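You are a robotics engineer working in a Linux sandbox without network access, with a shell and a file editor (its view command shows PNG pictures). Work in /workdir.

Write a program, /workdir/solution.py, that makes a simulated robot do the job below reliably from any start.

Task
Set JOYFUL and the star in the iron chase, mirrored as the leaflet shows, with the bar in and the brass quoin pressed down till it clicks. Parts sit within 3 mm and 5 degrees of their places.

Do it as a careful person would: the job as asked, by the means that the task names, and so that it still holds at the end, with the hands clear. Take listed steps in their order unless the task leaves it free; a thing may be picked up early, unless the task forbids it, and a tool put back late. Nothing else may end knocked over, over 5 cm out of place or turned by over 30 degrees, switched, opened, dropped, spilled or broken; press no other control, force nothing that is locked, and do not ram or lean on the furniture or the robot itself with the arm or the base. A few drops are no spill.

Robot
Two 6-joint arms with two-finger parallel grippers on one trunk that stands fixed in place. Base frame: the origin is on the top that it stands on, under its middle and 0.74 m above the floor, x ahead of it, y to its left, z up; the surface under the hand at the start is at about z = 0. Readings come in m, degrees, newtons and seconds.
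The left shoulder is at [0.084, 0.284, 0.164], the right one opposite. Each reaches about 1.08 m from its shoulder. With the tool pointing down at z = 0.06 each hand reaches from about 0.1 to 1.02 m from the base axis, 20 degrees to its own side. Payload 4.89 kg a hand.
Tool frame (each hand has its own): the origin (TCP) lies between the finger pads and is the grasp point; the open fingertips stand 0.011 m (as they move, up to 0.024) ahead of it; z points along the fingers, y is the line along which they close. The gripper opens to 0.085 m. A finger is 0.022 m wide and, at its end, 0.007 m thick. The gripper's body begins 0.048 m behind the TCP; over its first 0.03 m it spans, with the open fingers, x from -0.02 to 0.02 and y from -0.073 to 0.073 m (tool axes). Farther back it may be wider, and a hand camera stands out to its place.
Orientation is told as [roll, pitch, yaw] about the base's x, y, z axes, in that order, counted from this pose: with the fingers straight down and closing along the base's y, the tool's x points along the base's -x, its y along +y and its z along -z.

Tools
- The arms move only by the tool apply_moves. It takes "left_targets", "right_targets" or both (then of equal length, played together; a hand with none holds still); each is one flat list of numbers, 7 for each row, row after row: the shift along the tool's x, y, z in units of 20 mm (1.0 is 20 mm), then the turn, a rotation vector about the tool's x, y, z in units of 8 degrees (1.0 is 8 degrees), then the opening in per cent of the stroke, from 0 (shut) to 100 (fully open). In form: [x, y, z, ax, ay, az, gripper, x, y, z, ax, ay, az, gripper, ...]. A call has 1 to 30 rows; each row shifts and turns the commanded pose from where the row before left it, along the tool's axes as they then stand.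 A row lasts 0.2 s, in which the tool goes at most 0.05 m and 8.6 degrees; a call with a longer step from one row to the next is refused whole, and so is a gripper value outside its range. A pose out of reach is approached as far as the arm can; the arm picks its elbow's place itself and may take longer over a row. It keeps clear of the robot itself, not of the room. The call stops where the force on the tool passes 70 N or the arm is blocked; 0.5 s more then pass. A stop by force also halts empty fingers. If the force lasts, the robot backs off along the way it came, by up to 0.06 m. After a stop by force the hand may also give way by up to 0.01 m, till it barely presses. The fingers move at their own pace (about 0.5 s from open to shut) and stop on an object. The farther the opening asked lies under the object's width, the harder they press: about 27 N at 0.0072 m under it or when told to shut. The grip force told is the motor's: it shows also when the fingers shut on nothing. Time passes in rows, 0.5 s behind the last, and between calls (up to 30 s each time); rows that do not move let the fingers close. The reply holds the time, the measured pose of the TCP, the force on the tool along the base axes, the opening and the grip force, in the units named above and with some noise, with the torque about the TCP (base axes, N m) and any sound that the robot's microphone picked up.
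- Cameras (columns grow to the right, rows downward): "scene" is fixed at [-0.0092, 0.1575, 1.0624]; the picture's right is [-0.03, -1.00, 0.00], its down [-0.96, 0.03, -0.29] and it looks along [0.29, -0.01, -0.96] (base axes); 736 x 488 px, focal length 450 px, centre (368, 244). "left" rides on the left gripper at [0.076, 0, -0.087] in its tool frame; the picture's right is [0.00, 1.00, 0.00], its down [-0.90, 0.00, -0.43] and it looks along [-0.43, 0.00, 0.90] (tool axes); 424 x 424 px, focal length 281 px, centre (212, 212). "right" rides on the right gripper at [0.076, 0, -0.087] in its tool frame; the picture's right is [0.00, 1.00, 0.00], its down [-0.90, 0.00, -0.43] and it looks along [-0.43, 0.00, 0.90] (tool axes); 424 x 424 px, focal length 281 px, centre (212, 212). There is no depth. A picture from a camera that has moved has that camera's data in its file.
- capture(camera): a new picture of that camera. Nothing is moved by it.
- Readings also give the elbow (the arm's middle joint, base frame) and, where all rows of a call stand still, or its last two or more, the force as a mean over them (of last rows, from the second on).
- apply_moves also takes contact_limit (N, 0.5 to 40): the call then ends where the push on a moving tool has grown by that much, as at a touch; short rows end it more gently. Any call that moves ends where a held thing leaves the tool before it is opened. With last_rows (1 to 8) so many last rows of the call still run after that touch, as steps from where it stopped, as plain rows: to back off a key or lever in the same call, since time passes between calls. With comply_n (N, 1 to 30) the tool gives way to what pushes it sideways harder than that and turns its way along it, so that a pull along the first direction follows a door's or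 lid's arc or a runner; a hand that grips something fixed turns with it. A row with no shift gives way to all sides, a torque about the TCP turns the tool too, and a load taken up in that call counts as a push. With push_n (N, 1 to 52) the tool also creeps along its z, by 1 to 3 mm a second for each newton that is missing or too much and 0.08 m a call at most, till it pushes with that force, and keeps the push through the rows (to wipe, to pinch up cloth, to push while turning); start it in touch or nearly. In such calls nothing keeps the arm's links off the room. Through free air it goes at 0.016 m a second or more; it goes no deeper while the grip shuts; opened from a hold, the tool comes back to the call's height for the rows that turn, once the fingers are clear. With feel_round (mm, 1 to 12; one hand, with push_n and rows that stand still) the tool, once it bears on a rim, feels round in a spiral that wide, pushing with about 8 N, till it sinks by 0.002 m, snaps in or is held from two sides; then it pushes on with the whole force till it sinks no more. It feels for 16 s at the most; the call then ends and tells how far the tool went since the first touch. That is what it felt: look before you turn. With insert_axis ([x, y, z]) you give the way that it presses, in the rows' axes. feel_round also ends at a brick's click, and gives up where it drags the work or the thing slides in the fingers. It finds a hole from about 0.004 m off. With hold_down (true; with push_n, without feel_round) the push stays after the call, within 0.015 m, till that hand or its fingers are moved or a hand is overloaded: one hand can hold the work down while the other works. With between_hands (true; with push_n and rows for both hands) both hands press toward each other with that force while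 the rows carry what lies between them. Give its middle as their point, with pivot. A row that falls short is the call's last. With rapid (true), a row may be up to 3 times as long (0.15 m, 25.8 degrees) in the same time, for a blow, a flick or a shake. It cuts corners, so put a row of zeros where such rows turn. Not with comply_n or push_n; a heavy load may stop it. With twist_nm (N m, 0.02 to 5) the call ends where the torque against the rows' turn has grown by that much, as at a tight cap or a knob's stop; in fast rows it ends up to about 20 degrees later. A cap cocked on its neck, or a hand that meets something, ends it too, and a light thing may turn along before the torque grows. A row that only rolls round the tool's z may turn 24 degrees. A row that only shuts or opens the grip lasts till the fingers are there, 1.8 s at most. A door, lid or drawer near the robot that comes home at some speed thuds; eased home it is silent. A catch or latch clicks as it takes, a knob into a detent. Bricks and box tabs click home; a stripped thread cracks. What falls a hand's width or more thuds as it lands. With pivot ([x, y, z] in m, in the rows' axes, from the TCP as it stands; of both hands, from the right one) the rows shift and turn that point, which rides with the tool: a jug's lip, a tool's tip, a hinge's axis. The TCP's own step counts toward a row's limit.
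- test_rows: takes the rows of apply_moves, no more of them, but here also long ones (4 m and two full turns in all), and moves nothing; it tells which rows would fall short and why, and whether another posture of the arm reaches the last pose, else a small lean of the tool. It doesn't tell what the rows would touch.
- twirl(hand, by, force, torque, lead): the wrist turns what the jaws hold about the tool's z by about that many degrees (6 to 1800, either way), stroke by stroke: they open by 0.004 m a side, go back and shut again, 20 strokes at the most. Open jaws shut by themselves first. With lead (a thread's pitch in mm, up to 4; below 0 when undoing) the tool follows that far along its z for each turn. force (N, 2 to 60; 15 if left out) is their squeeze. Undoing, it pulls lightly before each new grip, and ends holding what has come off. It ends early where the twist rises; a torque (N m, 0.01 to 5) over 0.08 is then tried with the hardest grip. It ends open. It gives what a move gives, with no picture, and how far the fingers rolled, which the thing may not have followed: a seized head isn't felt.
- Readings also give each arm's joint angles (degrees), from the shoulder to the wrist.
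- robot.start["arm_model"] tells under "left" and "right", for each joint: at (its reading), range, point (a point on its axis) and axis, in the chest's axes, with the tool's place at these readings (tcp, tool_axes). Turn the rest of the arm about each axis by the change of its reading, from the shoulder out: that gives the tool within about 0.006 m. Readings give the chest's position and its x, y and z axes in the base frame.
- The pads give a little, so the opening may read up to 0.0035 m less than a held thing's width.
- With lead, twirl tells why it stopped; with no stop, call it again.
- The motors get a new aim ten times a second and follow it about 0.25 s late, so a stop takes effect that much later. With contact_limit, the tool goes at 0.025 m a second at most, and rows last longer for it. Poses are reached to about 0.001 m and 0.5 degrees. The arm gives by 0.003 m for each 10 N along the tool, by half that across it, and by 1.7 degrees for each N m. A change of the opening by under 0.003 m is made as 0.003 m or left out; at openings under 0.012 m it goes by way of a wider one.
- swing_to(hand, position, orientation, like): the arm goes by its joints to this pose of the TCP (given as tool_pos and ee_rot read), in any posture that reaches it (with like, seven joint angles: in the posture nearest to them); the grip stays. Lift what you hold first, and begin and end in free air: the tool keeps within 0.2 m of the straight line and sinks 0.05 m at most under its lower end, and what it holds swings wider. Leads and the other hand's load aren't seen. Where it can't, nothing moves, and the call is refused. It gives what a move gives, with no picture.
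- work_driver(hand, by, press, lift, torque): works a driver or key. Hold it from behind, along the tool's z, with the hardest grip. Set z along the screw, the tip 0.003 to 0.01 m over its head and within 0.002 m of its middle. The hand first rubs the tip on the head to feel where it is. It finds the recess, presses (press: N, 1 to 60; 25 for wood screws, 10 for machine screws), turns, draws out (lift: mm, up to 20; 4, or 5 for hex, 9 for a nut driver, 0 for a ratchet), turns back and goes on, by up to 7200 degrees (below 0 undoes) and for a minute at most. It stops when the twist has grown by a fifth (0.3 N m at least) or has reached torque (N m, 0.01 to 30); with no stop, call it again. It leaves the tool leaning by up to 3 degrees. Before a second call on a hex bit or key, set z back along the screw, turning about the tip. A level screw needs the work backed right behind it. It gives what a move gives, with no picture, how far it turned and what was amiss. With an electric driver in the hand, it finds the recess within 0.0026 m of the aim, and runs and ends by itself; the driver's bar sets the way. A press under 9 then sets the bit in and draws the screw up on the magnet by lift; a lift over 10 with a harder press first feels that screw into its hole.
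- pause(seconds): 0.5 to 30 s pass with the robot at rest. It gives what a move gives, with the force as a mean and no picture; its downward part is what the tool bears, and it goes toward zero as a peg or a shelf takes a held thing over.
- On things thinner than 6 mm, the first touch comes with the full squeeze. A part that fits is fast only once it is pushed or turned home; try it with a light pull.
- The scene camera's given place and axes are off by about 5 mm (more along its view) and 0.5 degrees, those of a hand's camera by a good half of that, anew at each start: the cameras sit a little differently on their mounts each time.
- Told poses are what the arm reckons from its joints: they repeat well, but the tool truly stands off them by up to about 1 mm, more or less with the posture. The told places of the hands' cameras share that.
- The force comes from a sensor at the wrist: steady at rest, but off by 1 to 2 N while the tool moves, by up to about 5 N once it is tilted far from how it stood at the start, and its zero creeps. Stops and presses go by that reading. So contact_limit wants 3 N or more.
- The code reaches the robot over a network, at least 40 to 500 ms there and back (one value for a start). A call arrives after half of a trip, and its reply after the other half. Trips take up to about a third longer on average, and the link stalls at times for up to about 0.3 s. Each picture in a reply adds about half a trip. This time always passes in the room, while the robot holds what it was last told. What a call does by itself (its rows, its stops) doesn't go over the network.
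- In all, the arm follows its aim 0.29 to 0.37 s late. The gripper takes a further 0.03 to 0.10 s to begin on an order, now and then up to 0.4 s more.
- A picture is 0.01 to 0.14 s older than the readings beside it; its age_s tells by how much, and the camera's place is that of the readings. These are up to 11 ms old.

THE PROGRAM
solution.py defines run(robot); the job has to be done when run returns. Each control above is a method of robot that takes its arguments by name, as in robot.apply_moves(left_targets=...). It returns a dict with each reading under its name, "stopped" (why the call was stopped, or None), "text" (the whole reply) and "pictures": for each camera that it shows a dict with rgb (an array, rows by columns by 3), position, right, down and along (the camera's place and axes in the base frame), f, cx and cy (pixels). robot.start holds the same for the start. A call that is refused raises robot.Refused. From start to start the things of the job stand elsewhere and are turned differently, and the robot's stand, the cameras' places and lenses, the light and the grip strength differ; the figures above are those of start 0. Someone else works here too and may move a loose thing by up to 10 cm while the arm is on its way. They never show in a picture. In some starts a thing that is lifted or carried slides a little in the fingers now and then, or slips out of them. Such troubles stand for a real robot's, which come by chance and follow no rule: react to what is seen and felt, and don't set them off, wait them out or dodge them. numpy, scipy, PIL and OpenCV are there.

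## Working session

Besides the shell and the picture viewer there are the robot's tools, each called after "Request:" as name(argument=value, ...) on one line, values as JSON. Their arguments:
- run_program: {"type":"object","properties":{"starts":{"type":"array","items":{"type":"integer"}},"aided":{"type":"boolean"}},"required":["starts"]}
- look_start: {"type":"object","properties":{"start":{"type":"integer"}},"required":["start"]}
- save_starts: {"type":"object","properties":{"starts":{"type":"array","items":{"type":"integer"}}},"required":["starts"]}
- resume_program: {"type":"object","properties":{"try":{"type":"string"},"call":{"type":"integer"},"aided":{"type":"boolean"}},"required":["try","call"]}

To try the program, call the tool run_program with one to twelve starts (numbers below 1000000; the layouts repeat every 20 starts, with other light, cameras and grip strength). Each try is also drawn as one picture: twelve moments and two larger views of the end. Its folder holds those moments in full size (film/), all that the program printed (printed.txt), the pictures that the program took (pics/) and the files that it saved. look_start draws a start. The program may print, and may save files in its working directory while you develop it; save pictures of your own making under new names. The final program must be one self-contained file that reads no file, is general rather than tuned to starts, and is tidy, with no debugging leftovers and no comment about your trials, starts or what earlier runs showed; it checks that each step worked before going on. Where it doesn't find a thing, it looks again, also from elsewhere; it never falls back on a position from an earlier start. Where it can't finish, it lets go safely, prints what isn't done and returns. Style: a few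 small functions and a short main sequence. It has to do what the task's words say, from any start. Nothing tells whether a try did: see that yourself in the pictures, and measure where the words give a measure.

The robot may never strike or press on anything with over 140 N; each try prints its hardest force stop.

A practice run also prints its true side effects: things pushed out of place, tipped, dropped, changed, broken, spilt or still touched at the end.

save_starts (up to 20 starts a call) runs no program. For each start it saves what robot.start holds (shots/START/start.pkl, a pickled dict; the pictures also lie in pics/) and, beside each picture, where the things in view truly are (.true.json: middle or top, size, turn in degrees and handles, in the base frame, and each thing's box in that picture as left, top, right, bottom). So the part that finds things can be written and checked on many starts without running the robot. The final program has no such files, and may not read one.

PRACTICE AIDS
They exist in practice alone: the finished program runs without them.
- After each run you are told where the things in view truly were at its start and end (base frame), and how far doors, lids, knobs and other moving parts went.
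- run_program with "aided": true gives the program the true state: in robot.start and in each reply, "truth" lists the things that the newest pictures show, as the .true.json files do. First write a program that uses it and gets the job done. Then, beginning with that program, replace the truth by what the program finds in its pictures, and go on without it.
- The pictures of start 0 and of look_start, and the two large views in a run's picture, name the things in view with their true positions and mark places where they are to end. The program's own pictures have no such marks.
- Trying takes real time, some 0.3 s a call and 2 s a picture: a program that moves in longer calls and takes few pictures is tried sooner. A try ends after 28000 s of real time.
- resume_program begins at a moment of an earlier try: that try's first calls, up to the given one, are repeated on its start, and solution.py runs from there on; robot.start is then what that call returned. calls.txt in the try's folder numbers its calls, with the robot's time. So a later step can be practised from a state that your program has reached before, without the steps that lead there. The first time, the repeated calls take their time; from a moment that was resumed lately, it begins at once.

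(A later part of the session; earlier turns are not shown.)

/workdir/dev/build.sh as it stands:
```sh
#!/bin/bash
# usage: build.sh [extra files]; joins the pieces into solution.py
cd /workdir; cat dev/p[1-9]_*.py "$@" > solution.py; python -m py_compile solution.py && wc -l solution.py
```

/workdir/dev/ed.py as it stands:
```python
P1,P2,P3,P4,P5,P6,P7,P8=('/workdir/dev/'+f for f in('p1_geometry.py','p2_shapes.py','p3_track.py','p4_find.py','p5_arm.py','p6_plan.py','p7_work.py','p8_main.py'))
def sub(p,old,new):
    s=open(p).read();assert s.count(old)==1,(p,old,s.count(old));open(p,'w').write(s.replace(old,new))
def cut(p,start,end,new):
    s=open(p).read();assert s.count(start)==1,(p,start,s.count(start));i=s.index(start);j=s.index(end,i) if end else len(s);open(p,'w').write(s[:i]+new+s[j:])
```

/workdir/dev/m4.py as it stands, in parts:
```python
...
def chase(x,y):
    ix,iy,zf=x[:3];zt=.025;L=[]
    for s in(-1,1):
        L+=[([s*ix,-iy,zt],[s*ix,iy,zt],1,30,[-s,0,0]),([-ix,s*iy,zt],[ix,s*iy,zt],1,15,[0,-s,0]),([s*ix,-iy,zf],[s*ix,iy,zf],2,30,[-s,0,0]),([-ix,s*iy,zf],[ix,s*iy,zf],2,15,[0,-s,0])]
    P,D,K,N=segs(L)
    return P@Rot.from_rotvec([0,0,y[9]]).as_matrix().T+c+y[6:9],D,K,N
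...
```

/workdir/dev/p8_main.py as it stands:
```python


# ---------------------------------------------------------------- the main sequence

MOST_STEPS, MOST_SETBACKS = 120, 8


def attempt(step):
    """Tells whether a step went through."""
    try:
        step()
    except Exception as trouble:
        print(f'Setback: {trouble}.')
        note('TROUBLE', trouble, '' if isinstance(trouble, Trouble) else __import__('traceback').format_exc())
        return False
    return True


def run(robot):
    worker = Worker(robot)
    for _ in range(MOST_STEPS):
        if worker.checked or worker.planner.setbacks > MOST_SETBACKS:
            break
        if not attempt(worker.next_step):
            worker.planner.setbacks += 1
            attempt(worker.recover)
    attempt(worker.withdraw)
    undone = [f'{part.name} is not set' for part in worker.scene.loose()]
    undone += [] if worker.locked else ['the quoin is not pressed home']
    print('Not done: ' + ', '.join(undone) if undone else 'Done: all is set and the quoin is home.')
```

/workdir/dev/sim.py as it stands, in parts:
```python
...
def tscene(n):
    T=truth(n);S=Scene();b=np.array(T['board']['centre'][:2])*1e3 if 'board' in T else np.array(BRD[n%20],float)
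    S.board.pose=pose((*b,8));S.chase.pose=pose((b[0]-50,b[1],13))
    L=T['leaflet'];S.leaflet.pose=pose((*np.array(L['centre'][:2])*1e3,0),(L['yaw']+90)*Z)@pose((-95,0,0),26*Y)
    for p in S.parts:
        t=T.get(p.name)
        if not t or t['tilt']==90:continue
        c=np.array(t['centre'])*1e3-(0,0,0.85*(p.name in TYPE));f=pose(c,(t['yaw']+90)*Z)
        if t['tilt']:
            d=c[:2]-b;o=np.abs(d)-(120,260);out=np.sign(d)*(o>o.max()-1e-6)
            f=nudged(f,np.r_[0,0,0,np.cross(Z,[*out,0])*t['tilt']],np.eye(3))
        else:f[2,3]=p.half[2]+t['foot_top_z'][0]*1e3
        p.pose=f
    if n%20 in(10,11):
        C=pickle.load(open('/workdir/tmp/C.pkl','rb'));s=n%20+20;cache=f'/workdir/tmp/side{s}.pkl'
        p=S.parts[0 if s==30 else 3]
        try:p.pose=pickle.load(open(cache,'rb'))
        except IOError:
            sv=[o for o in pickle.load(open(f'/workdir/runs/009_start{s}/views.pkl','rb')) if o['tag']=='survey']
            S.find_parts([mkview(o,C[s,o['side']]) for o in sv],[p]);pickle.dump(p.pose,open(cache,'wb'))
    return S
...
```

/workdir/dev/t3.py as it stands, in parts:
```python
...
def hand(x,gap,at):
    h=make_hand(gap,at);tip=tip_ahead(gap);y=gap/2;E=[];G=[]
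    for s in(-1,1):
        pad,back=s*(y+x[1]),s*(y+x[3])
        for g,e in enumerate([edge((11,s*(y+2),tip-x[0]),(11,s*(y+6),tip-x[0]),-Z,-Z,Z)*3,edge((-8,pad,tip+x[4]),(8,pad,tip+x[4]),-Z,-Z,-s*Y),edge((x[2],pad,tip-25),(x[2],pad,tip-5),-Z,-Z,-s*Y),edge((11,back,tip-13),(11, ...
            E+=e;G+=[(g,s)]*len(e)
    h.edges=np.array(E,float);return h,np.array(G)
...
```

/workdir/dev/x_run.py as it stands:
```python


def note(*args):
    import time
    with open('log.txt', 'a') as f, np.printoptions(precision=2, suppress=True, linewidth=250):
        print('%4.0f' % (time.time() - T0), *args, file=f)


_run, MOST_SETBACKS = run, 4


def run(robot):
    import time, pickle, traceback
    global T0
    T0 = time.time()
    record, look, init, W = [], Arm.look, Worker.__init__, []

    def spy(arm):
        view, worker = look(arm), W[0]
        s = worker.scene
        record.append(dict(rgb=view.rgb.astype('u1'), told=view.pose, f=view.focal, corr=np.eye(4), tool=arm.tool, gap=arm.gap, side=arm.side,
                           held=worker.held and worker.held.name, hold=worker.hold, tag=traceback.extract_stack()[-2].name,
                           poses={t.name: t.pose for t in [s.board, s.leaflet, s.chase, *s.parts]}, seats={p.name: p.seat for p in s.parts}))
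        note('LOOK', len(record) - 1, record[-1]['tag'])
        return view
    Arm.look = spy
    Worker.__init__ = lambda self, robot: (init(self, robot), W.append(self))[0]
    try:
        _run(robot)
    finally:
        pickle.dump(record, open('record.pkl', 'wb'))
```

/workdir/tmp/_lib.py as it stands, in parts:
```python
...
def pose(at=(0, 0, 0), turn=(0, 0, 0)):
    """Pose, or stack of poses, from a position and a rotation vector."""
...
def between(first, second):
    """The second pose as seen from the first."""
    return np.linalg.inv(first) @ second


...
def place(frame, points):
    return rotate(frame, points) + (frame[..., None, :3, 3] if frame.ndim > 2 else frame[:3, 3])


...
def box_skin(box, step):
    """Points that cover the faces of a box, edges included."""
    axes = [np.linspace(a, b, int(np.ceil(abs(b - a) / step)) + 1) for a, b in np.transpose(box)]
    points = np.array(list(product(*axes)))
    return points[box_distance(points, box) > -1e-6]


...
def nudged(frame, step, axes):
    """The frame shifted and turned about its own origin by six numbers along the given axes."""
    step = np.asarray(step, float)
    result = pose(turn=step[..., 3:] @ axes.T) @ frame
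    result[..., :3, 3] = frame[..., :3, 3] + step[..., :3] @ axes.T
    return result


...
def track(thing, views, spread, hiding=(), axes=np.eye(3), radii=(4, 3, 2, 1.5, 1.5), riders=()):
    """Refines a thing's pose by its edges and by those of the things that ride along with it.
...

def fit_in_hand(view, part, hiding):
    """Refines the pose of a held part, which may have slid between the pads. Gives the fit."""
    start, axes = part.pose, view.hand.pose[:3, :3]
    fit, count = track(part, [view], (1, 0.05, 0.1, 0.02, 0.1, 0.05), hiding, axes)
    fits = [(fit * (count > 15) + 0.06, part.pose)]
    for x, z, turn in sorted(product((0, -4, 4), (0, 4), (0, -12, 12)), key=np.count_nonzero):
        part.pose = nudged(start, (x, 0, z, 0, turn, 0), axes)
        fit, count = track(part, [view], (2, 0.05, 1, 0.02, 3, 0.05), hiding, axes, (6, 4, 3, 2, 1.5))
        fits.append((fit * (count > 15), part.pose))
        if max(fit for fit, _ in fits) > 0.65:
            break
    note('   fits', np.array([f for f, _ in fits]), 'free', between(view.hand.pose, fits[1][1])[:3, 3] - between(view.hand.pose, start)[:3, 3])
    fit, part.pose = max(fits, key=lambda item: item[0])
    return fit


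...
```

```bash
cd /workdir/dev; export OMP_NUM_THREADS=1; python - <<'E'
from ed import *
cut(P3,"def fit_in_hand(",None,'''def fit_in_hand(view, part, hiding):
    """Refines the pose of a held part, which may have slid between the pads. Gives the fit."""
    start, axes = part.pose, view.hand.pose[:3, :3]
    fit, count = track(part, [view], (1, 0.05, 0.1, 0.02, 0.1, 0.05), hiding, axes)
    fits = [(fit * (count > 15) + 0.06, part.pose)]
    for x, z, turn in sorted(product((0, -4, 4), (0, 4), (0, -12, 12)), key=np.count_nonzero):
        part.pose = nudged(start, (x, 0, z, 0, turn, 0), axes)
        fit, count = track(part, [view], (2, 0.05, 1, 0.02, 3, 0.05), hiding, axes, (6, 4, 3, 2, 1.5))
        fits.append((fit * (count > 15) - 0.015 * np.linalg.norm((part.pose - start)[:3, 3]), part.pose))
        if max(fit for fit, _ in fits) > 0.65:
            break
    note('   fits', np.array([f for f, _ in fits]), 'free', between(view.hand.pose, fits[1][1])[:3, 3] - between(view.hand.pose, start)[:3, 3])
    fit, part.pose = max(fits, key=lambda item: item[0])
    return fit
''')
sub('sim.py',"S.board.pose=pose((*b,8));S.chase.pose=pose((b[0]-50,b[1],13))","S.board.pose=pose((*b,8));S.chase.pose=pose((b[0]-50,b[1],13));S.bare_mat=place(S.board.pose,box_skin([(-120,-260,0),(120,260,0)],4))")
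E
cd ..; bash dev/build.sh dev/x_run.py
```

```text
1575 solution.py
```

Request:
run_program(starts=[12,13,14,15,16,17,18,30,31,43])

```text
start 12: the program ran to its end; ended at 789 s after 519 calls; force stops 0; side effects: none; picture: runs/020_start12/film.png
truly, at the start (base frame, m): letter j block middle [0.404, 0.082, 0.02], turned -78.0 degrees; letter o block middle [0.21, -0.359, 0.02], turned -125.0 degrees; letter y block middle [0.209, 0.058, 0.02], turned 80.0 degrees; letter f block middle [0.434, -0.315, 0.02], turned -14.0 degrees; letter u block middle [0.208, 0.115, 0.02], turned -69.0 degrees; letter l block middle [0.351, -0.269, 0.02], turned 164.0 degrees; star block middle [0.352, -0.066, 0.02], turned 168.0 degrees; spacing bar middle [0.418, -0.168, 0.017], turned -74.0 degrees; brass quoin middle [0.409, 0.016, 0.019], turned 172.0 degrees; greeting in type leaflet middle [0.603, -0.053, 0.133], turned -93.0 degrees; envelope pack middle [0.62, 0.365, 0.01], turned -83.0 degrees; letterpress board middle [0.315, -0.125, 0.004], turned -90.0 degrees; iron chase middle [0.265, -0.125, 0.017], turned -90.0 degrees
truly, at the end (base frame, m): letter j block middle [0.284, -0.207, 0.025], turned -90.0 degrees; letter o block middle [0.284, -0.182, 0.025], turned -90.0 degrees; letter y block middle [0.284, -0.154, 0.025], turned -90.0 degrees; letter f block middle [0.284, -0.13, 0.025], turned -90.0 degrees; letter u block middle [0.284, -0.105, 0.025], turned -90.0 degrees; letter l block middle [0.284, -0.08, 0.025], turned -90.0 degrees; star block middle [0.284, -0.052, 0.025], turned -90.0 degrees; spacing bar middle [0.259, -0.125, 0.022], turned -90.0 degrees; brass quoin middle [0.24, -0.125, 0.024], turned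 90.0 degrees; greeting in type leaflet middle [0.603, -0.053, 0.133], turned -93.0 degrees; envelope pack middle [0.62, 0.365, 0.01], turned -83.0 degrees
Setback: quoin does not go into its place.
Setback: quoin does not go into its place.
Setback: the fingers did not close on bar.
Done: all is set and the quoin is home.

start 13: the program ran to its end; ended at 558 s after 381 calls; force stops 0; side effects: none; picture: runs/020_start13/film.png
truly, at the start (base frame, m): letter j block middle [0.314, 0.154, 0.02], turned 125.0 degrees; letter o block middle [0.44, -0.266, 0.019], turned -151.0 degrees; letter y block middle [0.231, 0.128, 0.02], turned -143.0 degrees; letter f block middle [0.362, -0.113, 0.02], turned 25.0 degrees; letter u block middle [0.223, 0.181, 0.02], turned -84.0 degrees; letter l block middle [0.418, -0.171, 0.02], turned 149.0 degrees; star block middle [0.409, 0.112, 0.02], turned 132.0 degrees; spacing bar middle [0.403, -0.025, 0.017], turned -90.0 degrees; brass quoin middle [0.341, 0.013, 0.019], turned -85.0 degrees; greeting in type leaflet middle [0.587, -0.001, 0.133], turned -97.0 degrees; envelope pack middle [0.62, 0.465, 0.01], turned -83.0 degrees; letterpress board middle [0.315, -0.025, 0.004], turned -90.0 degrees; iron chase middle [0.265, -0.025, 0.017], turned -90.0 degrees; jute twine middle [0.63, -0.455, 0.037], turned 90.0 degrees
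truly, at the end (base frame, m): letter j block middle [0.283, -0.107, 0.025], turned -90.0 degrees; letter o block middle [0.283, -0.082, 0.025], turned 90.0 degrees; letter y block middle [0.283, -0.054, 0.025], turned -90.0 degrees; letter f block middle [0.283, -0.03, 0.025], turned -90.0 degrees; letter u block middle [0.283, -0.005, 0.025], turned -90.0 degrees; letter l block middle [0.283, 0.02, 0.025], turned -90.0 degrees; star block middle [0.283, 0.047, 0.025], turned -90.0 degrees; spacing bar middle [0.255, -0.025, 0.022], turned -90.0 degrees; brass quoin middle [0.333, -0.041, 0.019], turned -87.0 degrees
Setback: no hand can get to the chase.
Setback: the fingers did not close on bar.
Setback: the fingers did not close on bar.
Setback: the fingers did not close on bar.
Setback: bar does not lie where it was seen.
Not done: bar is not set, quoin is not set, the quoin is not pressed home

start 14: the program ran to its end; ended at 533 s after 357 calls; force stops 0; side effects: none; picture: runs/020_start14/film.png
truly, at the start (base frame, m): letter j block middle [0.414, -0.162, 0.02], turned -11.0 degrees; letter o block middle [0.222, -0.285, 0.02], turned -32.0 degrees; letter y block middle [0.185, 0.062, 0.017], turned 46.0 degrees; letter f block middle [0.362, -0.283, 0.02], turned 45.0 degrees; letter u block middle [0.294, 0.17, 0.02], turned 93.0 degrees; letter l block middle [0.364, -0.228, 0.02], turned 72.0 degrees; star block middle [0.392, 0.061, 0.02], turned 176.0 degrees; spacing bar middle [0.454, -0.267, 0.009], turned 93.0 degrees; brass quoin middle [0.315, 0.07, 0.019], turned -16.0 degrees; greeting in type leaflet middle [0.601, -0.076, 0.133], turned -90.0 degrees; envelope pack middle [0.62, 0.415, 0.01],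 turned -83.0 degrees; letterpress board middle [0.315, -0.075, 0.004], turned -90.0 degrees; iron chase middle [0.265, -0.075, 0.017], turned -90.0 degrees
truly, at the end (base frame, m): letter j block middle [0.284, -0.157, 0.025], turned -90.0 degrees; letter o block middle [0.284, -0.132, 0.025], turned 90.0 degrees; letter y block middle [0.284, -0.104, 0.025], turned -90.0 degrees; letter f block middle [0.284, -0.08, 0.025], turned -90.0 degrees; letter u block middle [0.284, -0.054, 0.025], turned -90.0 degrees; letter l block middle [0.284, -0.03, 0.025], turned -90.0 degrees; star block middle [0.284, -0.002, 0.025], turned -90.0 degrees; spacing bar middle [0.259, -0.075, 0.022], turned 90.0 degrees; brass quoin middle [0.24, -0.075, 0.024], turned -90.0 degrees; greeting in type leaflet middle [0.601, -0.076, 0.133], turned -90.0 degrees
Setback: star does not lie where it was seen.
Done: all is set and the quoin is home.

start 15: the program ran to its end; ended at 575 s after 343 calls; force stops 0; side effects: none; picture: runs/020_start15/film.png
truly, at the start (base frame, m): letter j block middle [0.353, 0.079, 0.02], turned 7.0 degrees; letter o block middle [0.255, -0.356, 0.02], turned -22.0 degrees; letter y block middle [0.21, 0.123, 0.02], turned 25.0 degrees; letter f block middle [0.325, -0.34, 0.02], turned -10.0 degrees; letter u block middle [0.42, 0.15, 0.016], turned -77.0 degrees; letter l block middle [0.388, -0.313, 0.02], turned 29.0 degrees; star block middle [0.364, 0.027, 0.02], turned -175.0 degrees; spacing bar middle [0.403, -0.125, 0.017], turned -90.0 degrees; brass quoin middle [0.34, -0.22, 0.019], turned 92.0 degrees; greeting in type leaflet middle [0.576, -0.07, 0.133], turned -93.0 degrees; envelope pack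 middle [0.62, 0.365, 0.01], turned -83.0 degrees; letterpress board middle [0.315, -0.125, 0.004], turned -90.0 degrees; iron chase middle [0.265, -0.125, 0.017], turned -90.0 degrees
truly, at the end (base frame, m): letter j block middle [0.284, -0.207, 0.025], turned -90.0 degrees; letter o block middle [0.284, -0.182, 0.025], turned 90.0 degrees; letter y block middle [0.284, -0.154, 0.025], turned -90.0 degrees; letter f block middle [0.284, -0.13, 0.025], turned -90.0 degrees; letter u block middle [0.284, -0.105, 0.025], turned -90.0 degrees; letter l block middle [0.284, -0.08, 0.025], turned -90.0 degrees; star block middle [0.284, -0.053, 0.025], turned -90.0 degrees; spacing bar middle [0.259, -0.126, 0.022], turned -90.0 degrees; brass quoin middle [0.24, -0.125, 0.024], turned 90.0 degrees; greeting in type leaflet middle [0.576, -0.07, 0.133], turned -93.0 degrees; envelope pack middle [0.62, 0.365, 0.01], turned -83.0 degrees
Done: all is set and the quoin is home.

start 16: the program ran to its end; ended at 470 s after 341 calls; force stops 0; side effects: none; picture: runs/020_start16/film.png
truly, at the start (base frame, m): letter j block middle [0.342, 0.174, 0.02], turned 179.0 degrees; letter o block middle [0.25, -0.267, 0.02], turned -85.0 degrees; letter y block middle [0.205, 0.125, 0.02], turned 168.0 degrees; letter f block middle [0.432, -0.204, 0.02], turned -28.0 degrees; letter u block middle [0.221, 0.203, 0.02], turned -41.0 degrees; letter l block middle [0.303, -0.164, 0.02], turned -94.0 degrees; star block middle [0.355, 0.096, 0.02], turned 46.0 degrees; spacing bar middle [0.403, -0.025, 0.017], turned -90.0 degrees; brass quoin middle [0.351, -0.025, 0.019], turned -90.0 degrees; envelope pack middle [0.62, 0.465, 0.01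], turned -83.0 degrees; greeting in type leaflet middle [0.576, 0.048, 0.133], turned -93.0 degrees; letterpress board middle [0.315, -0.025, 0.004], turned -90.0 degrees; iron chase middle [0.265, -0.025, 0.017], turned -90.0 degrees
truly, at the end (base frame, m): letter j block middle [0.283, -0.107, 0.025], turned -90.0 degrees; letter o block middle [0.283, -0.082, 0.025], turned -90.0 degrees; letter y block middle [0.283, -0.054, 0.025], turned -90.0 degrees; letter f block middle [0.283, -0.03, 0.025], turned -90.0 degrees; letter u block middle [0.283, -0.005, 0.025], turned -90.0 degrees; letter l block middle [0.283, 0.02, 0.025], turned -90.0 degrees; star block middle [0.283, 0.047, 0.025], turned -90.0 degrees; spacing bar middle [0.258, -0.025, 0.022], turned -90.0 degrees; brass quoin middle [0.24, -0.025, 0.024], turned -90.0 degrees; greeting in type leaflet middle [0.576, 0.048, 0.133], turned -93.0 degrees
Done: all is set and the quoin is home.

start 17: the program ran to its end; ended at 33 s after 40 calls; force stops 0; side effects: none; picture: runs/020_start17/film.png
truly, at the start (base frame, m): letter j block middle [0.365, -0.027, 0.02], turned 168.0 degrees; letter o block middle [0.408, -0.334, 0.02], turned -163.0 degrees; letter y block middle [0.245, 0.07, 0.02], turned 80.0 degrees; letter f block middle [0.362, -0.097, 0.02], turned -91.0 degrees; letter u block middle [0.315, 0.175, 0.02], turned -44.0 degrees; letter l block middle [0.422, -0.27, 0.02], turned -34.0 degrees; star block middle [0.359, 0.037, 0.02], turned 94.0 degrees; spacing bar middle [0.403, -0.075, 0.017], turned -90.0 degrees; brass quoin middle [0.312, 0.1, 0.019], turned 90.0 degrees; greeting in type leaflet middle [0.569, 0.032, 0.133], turned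 -91.0 degrees; envelope pack middle [0.62, 0.415, 0.01], turned -83.0 degrees; letterpress board middle [0.315, -0.075, 0.004], turned -90.0 degrees; iron chase middle [0.265, -0.075, 0.017], turned -90.0 degrees
truly, at the end (base frame, m): letter o block middle [0.408, -0.334, 0.02], turned -163.0 degrees; letter u block middle [0.315, 0.175, 0.02], turned -44.0 degrees; letter l block middle [0.422, -0.27, 0.02], turned -34.0 degrees; star block middle [0.359, 0.037, 0.02], turned 94.0 degrees; spacing bar middle [0.403, -0.075, 0.017], turned -90.0 degrees; brass quoin middle [0.312, 0.1, 0.019], turned 90.0 degrees; greeting in type leaflet middle [0.569, 0.032, 0.133], turned -91.0 degrees
Setback: the board is not to be seen.
Setback: the board is not to be seen.
Setback: the board is not to be seen.
Setback: the board is not to be seen.
Setback: the board is not to be seen.
Not done: J is not set, O is not set, Y is not set, F is not set, U is not set, L is not set, star is not set, bar is not set, quoin is not set, the quoin is not pressed home

start 18: the program ran to its end; ended at 547 s after 374 calls; force stops 0; side effects: none; picture: runs/020_start18/film.png
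truly, at the start (base frame, m): letter j block middle [0.298, 0.187, 0.02], turned -43.0 degrees; letter o block middle [0.133, -0.185, 0.017], turned -102.0 degrees; letter y block middle [0.158, 0.13, 0.02], turned -157.0 degrees; letter f block middle [0.274, -0.189, 0.02], turned 29.0 degrees; letter u block middle [0.327, 0.247, 0.017], turned 171.0 degrees; letter l block middle [0.297, -0.072, 0.02], turned 86.0 degrees; star block middle [0.326, 0.095, 0.02], turned 88.0 degrees; spacing bar middle [0.353, -0.025, 0.017], turned -90.0 degrees; brass quoin middle [0.383, 0.107, 0.019], turned -143.0 degrees; greeting in type leaflet middle [0.533, -0.061, 0.133], turned -90.0 degrees; envelope pack middle [0.57, 0.465, 0.01], turned -83.0 degrees; letterpress board middle [0.265, -0.025, 0.004], turned -90.0 degrees
truly, at the end (base frame, m): letter j block middle [0.234, -0.107, 0.025], turned -90.0 degrees; letter o block middle [0.234, -0.083, 0.025], turned -90.0 degrees; letter y block middle [0.234, -0.055, 0.025], turned -90.0 degrees; letter f block middle [0.234, -0.03, 0.025], turned -90.0 degrees; letter u block middle [0.234, -0.004, 0.025], turned -90.0 degrees; letter l block middle [0.234, 0.02, 0.025], turned -90.0 degrees; star block middle [0.234, 0.047, 0.025], turned -90.0 degrees; spacing bar middle [0.209, -0.025, 0.022], turned -90.0 degrees; brass quoin middle [0.19, -0.025, 0.024], turned -90.0 degrees; greeting in type leaflet middle [0.533, -0.061, 0.133], turned -90.0 degrees; jute twine middle [0.58, -0.455, 0.037], turned 90.0 degrees
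Setback: the left arm was stopped on its way.
Done: all is set and the quoin is home.

start 30: the program ran to its end; ended at 680 s after 464 calls; force stops 0; side effects: none; picture: runs/020_start30/film.png
truly, at the start (base frame, m): letter j block middle [0.463, -0.02, 0.009], turned -90.0 degrees; letter o block middle [0.223, -0.423, 0.02], turned 6.0 degrees; letter y block middle [0.207, 0.002, 0.02], turned -67.0 degrees; letter f block middle [0.325, -0.325, 0.02], turned -170.0 degrees; letter u block middle [0.337, 0.076, 0.02], turned -178.0 degrees; letter l block middle [0.419, -0.379, 0.02], turned -120.0 degrees; star block middle [0.302, 0.015, 0.02], turned -136.0 degrees; spacing bar middle [0.403, -0.175, 0.017], turned -90.0 degrees; brass quoin middle [0.349, -0.093, 0.019], turned 88.0 degrees; greeting in type leaflet middle [0.59, -0.164, 0.133], turned -84.0 degrees; envelope pack middle [0.62, 0.315, 0.01], turned -83.0 degrees; letterpress board middle [0.315, -0.175, 0.004], turned -90.0 degrees; jute twine middle [0.63, -0.605, 0.037], turned 90.0 degrees; iron chase middle [0.265, -0.175, 0.017], turned -90.0 degrees
truly, at the end (base frame, m): letter j block middle [0.284, -0.257, 0.025], turned -90.0 degrees; letter o block middle [0.284, -0.232, 0.025], turned 90.0 degrees; letter y block middle [0.284, -0.204, 0.025], turned -90.0 degrees; letter f block middle [0.284, -0.18, 0.025], turned -90.0 degrees; letter u block middle [0.284, -0.155, 0.025], turned -90.0 degrees; letter l block middle [0.284, -0.13, 0.025], turned -90.0 degrees; star block middle [0.284, -0.102, 0.025], turned -90.0 degrees; spacing bar middle [0.259, -0.175, 0.022], turned -90.0 degrees; brass quoin middle [0.24, -0.175, 0.024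], turned 90.0 degrees; greeting in type leaflet middle [0.59, -0.164, 0.133], turned -84.0 degrees
Setback: J does not lie where it was seen.
Setback: J does not lie where it was seen.
Setback: star does not lie where it was seen.
Setback: quoin did not come up.
Done: all is set and the quoin is home.

start 31: the program ran to its end; ended at 861 s after 460 calls; force stops 0; side effects: none; picture: runs/020_start31/film.png
truly, at the start (base frame, m): letter j block middle [0.296, 0.127, 0.02], turned -16.0 degrees; letter o block middle [0.383, -0.307, 0.02], turned -164.0 degrees; letter y block middle [0.245, 0.07, 0.02], turned 80.0 degrees; letter f block middle [0.457, -0.28, 0.012], turned -142.0 degrees; letter u block middle [0.237, 0.155, 0.02], turned -21.0 degrees; letter l block middle [0.326, -0.244, 0.02], turned 177.0 degrees; star block middle [0.359, 0.052, 0.02], turned -65.0 degrees; spacing bar middle [0.447, 0.016, 0.009], turned -92.0 degrees; brass quoin middle [0.351, -0.075, 0.019], turned -90.0 degrees; greeting in type leaflet middle [0.586, -0.107, 0.133], turned -95.0 degrees; envelope pack middle [0.62, 0.415, 0.01], turned -83.0 degrees; letterpress board middle [0.315, -0.075, 0.004], turned -90.0 degrees; iron chase middle [0.265, -0.075, 0.017], turned -90.0 degrees
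truly, at the end (base frame, m): letter j block middle [0.284, -0.157, 0.025], turned -90.0 degrees; letter o block middle [0.284, -0.132, 0.025], turned -90.0 degrees; letter y block middle [0.284, -0.104, 0.025], turned -90.0 degrees; letter f block middle [0.284, -0.08, 0.025], turned -90.0 degrees; letter u block middle [0.284, -0.055, 0.025], turned -90.0 degrees; letter l block middle [0.284, -0.03, 0.025], turned -90.0 degrees; star block middle [0.284, -0.003, 0.025], turned -90.0 degrees; spacing bar middle [0.259, -0.075, 0.022], turned -90.0 degrees; brass quoin middle [0.24, -0.075, 0.024], turned -90.0 degrees; greeting in type leaflet middle [0.586, -0.107, 0.133], turned -95.0 degrees
Setback: F does not lie where it was seen.
Setback: F does not lie where it was seen.
Setback: the fingers did not close on bar.
Done: all is set and the quoin is home.

start 43: the program ran to its end; ended at 558 s after 394 calls; force stops 0; side effects: none; picture: runs/020_start43/film.png
truly, at the start (base frame, m): letter j block middle [0.274, 0.106, 0.02], turned 106.0 degrees; letter o block middle [0.201, 0.064, 0.02], turned -163.0 degrees; letter y block middle [0.352, 0.183, 0.02], turned 30.0 degrees; letter f block middle [0.266, -0.243, 0.02], turned -121.0 degrees; letter u block middle [0.295, 0.182, 0.02], turned 47.0 degrees; letter l block middle [0.362, -0.2, 0.02], turned -128.0 degrees; star block middle [0.371, 0.078, 0.02], turned -180.0 degrees; spacing bar middle [0.394, -0.059, 0.014], turned 97.0 degrees; brass quoin middle [0.301, -0.075, 0.019], turned -90.0 degrees; greeting in type leaflet middle [0.548, -0.01, 0.133], turned -90.0 degrees; envelope pack middle [0.57, 0.415, 0.01], turned -83.0 degrees; wax seal stand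 leaflet middle [0.559, 0.842, 0.113], turned -90.0 degrees; letterpress board middle [0.265, -0.075, 0.004], turned -90.0 degrees; iron chase middle [0.215, -0.075, 0.017], turned -90.0 degrees
truly, at the end (base frame, m): letter j block middle [0.233, -0.157, 0.025], turned -90.0 degrees; letter o block middle [0.233, -0.132, 0.025], turned 90.0 degrees; letter y block middle [0.233, -0.104, 0.025], turned -90.0 degrees; letter f block middle [0.234, -0.08, 0.025], turned -90.0 degrees; letter u block middle [0.234, -0.055, 0.025], turned -90.0 degrees; letter l block middle [0.234, -0.03, 0.025], turned -90.0 degrees; star block middle [0.234, -0.003, 0.025], turned -90.0 degrees; spacing bar middle [0.209, -0.075, 0.022], turned 90.0 degrees; brass quoin middle [0.19, -0.075, 0.024], turned -90.0 degrees
Setback: the right arm was stopped on its way.
Done: all is set and the quoin is home.
```

```bash
cd /workdir; ls; ls dev; wc -l dev/p*.py; cat dev/lg.sh; ls runs 2>/dev/null | tail -20
```

```text
__pycache__
dev
pics
runs
shots
solution.py
start0
tmp
build.sh
cal.py
cq.py
dl.py
ed.py
g1.py
g2.py
ih.py
lg.sh
lib0.py
m1.py
m2.py
m3.py
m4.py
m5.py
meas.py
mont.py
p1_geometry.py
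p2_shapes.py
p3_track.py
p4_find.py
p5_arm.py
p6_plan.py
p7_work.py
p8_main.py
rec.py
sh.py
sim.py
t1.py
t10.py
t11.py
t2.py
t3.py
t4.py
t5.py
t6.py
t7.py
t8.py
t9.py
v1.py
x_collect.py
x_exp.py
x_exp_quoin.py
x_run.py
   88 dev/p1_geometry.py
  194 dev/p2_shapes.py
  210 dev/p3_track.py
  356 dev/p4_find.py
  127 dev/p5_arm.py
  145 dev/p6_plan.py
  394 dev/p7_work.py
   30 dev/p8_main.py
 1544 total
#!/bin/bash
# lg.sh pattern [grep regex]
for d in /workdir/runs/$1; do echo "== $(basename $d)"; grep -E "${2:-.}" $d/log.txt | sed 's/stopped in row [0-9]* ([a-z ]*): /STOP /; s/the force on the tool changed.*//; s/  */ /g; s/\[ /[/g; s/ \]/]/g' | cut -c1-${W:-190}; done
016_start10
016_start11
016_start2
016_start6
017_start2
018_start2
019_start5
019_start7
019_start8
019_start9
020_start12
020_start13
020_start14
020_start15
020_start16
020_start17
020_start18
020_start30
020_start31
020_start43
```

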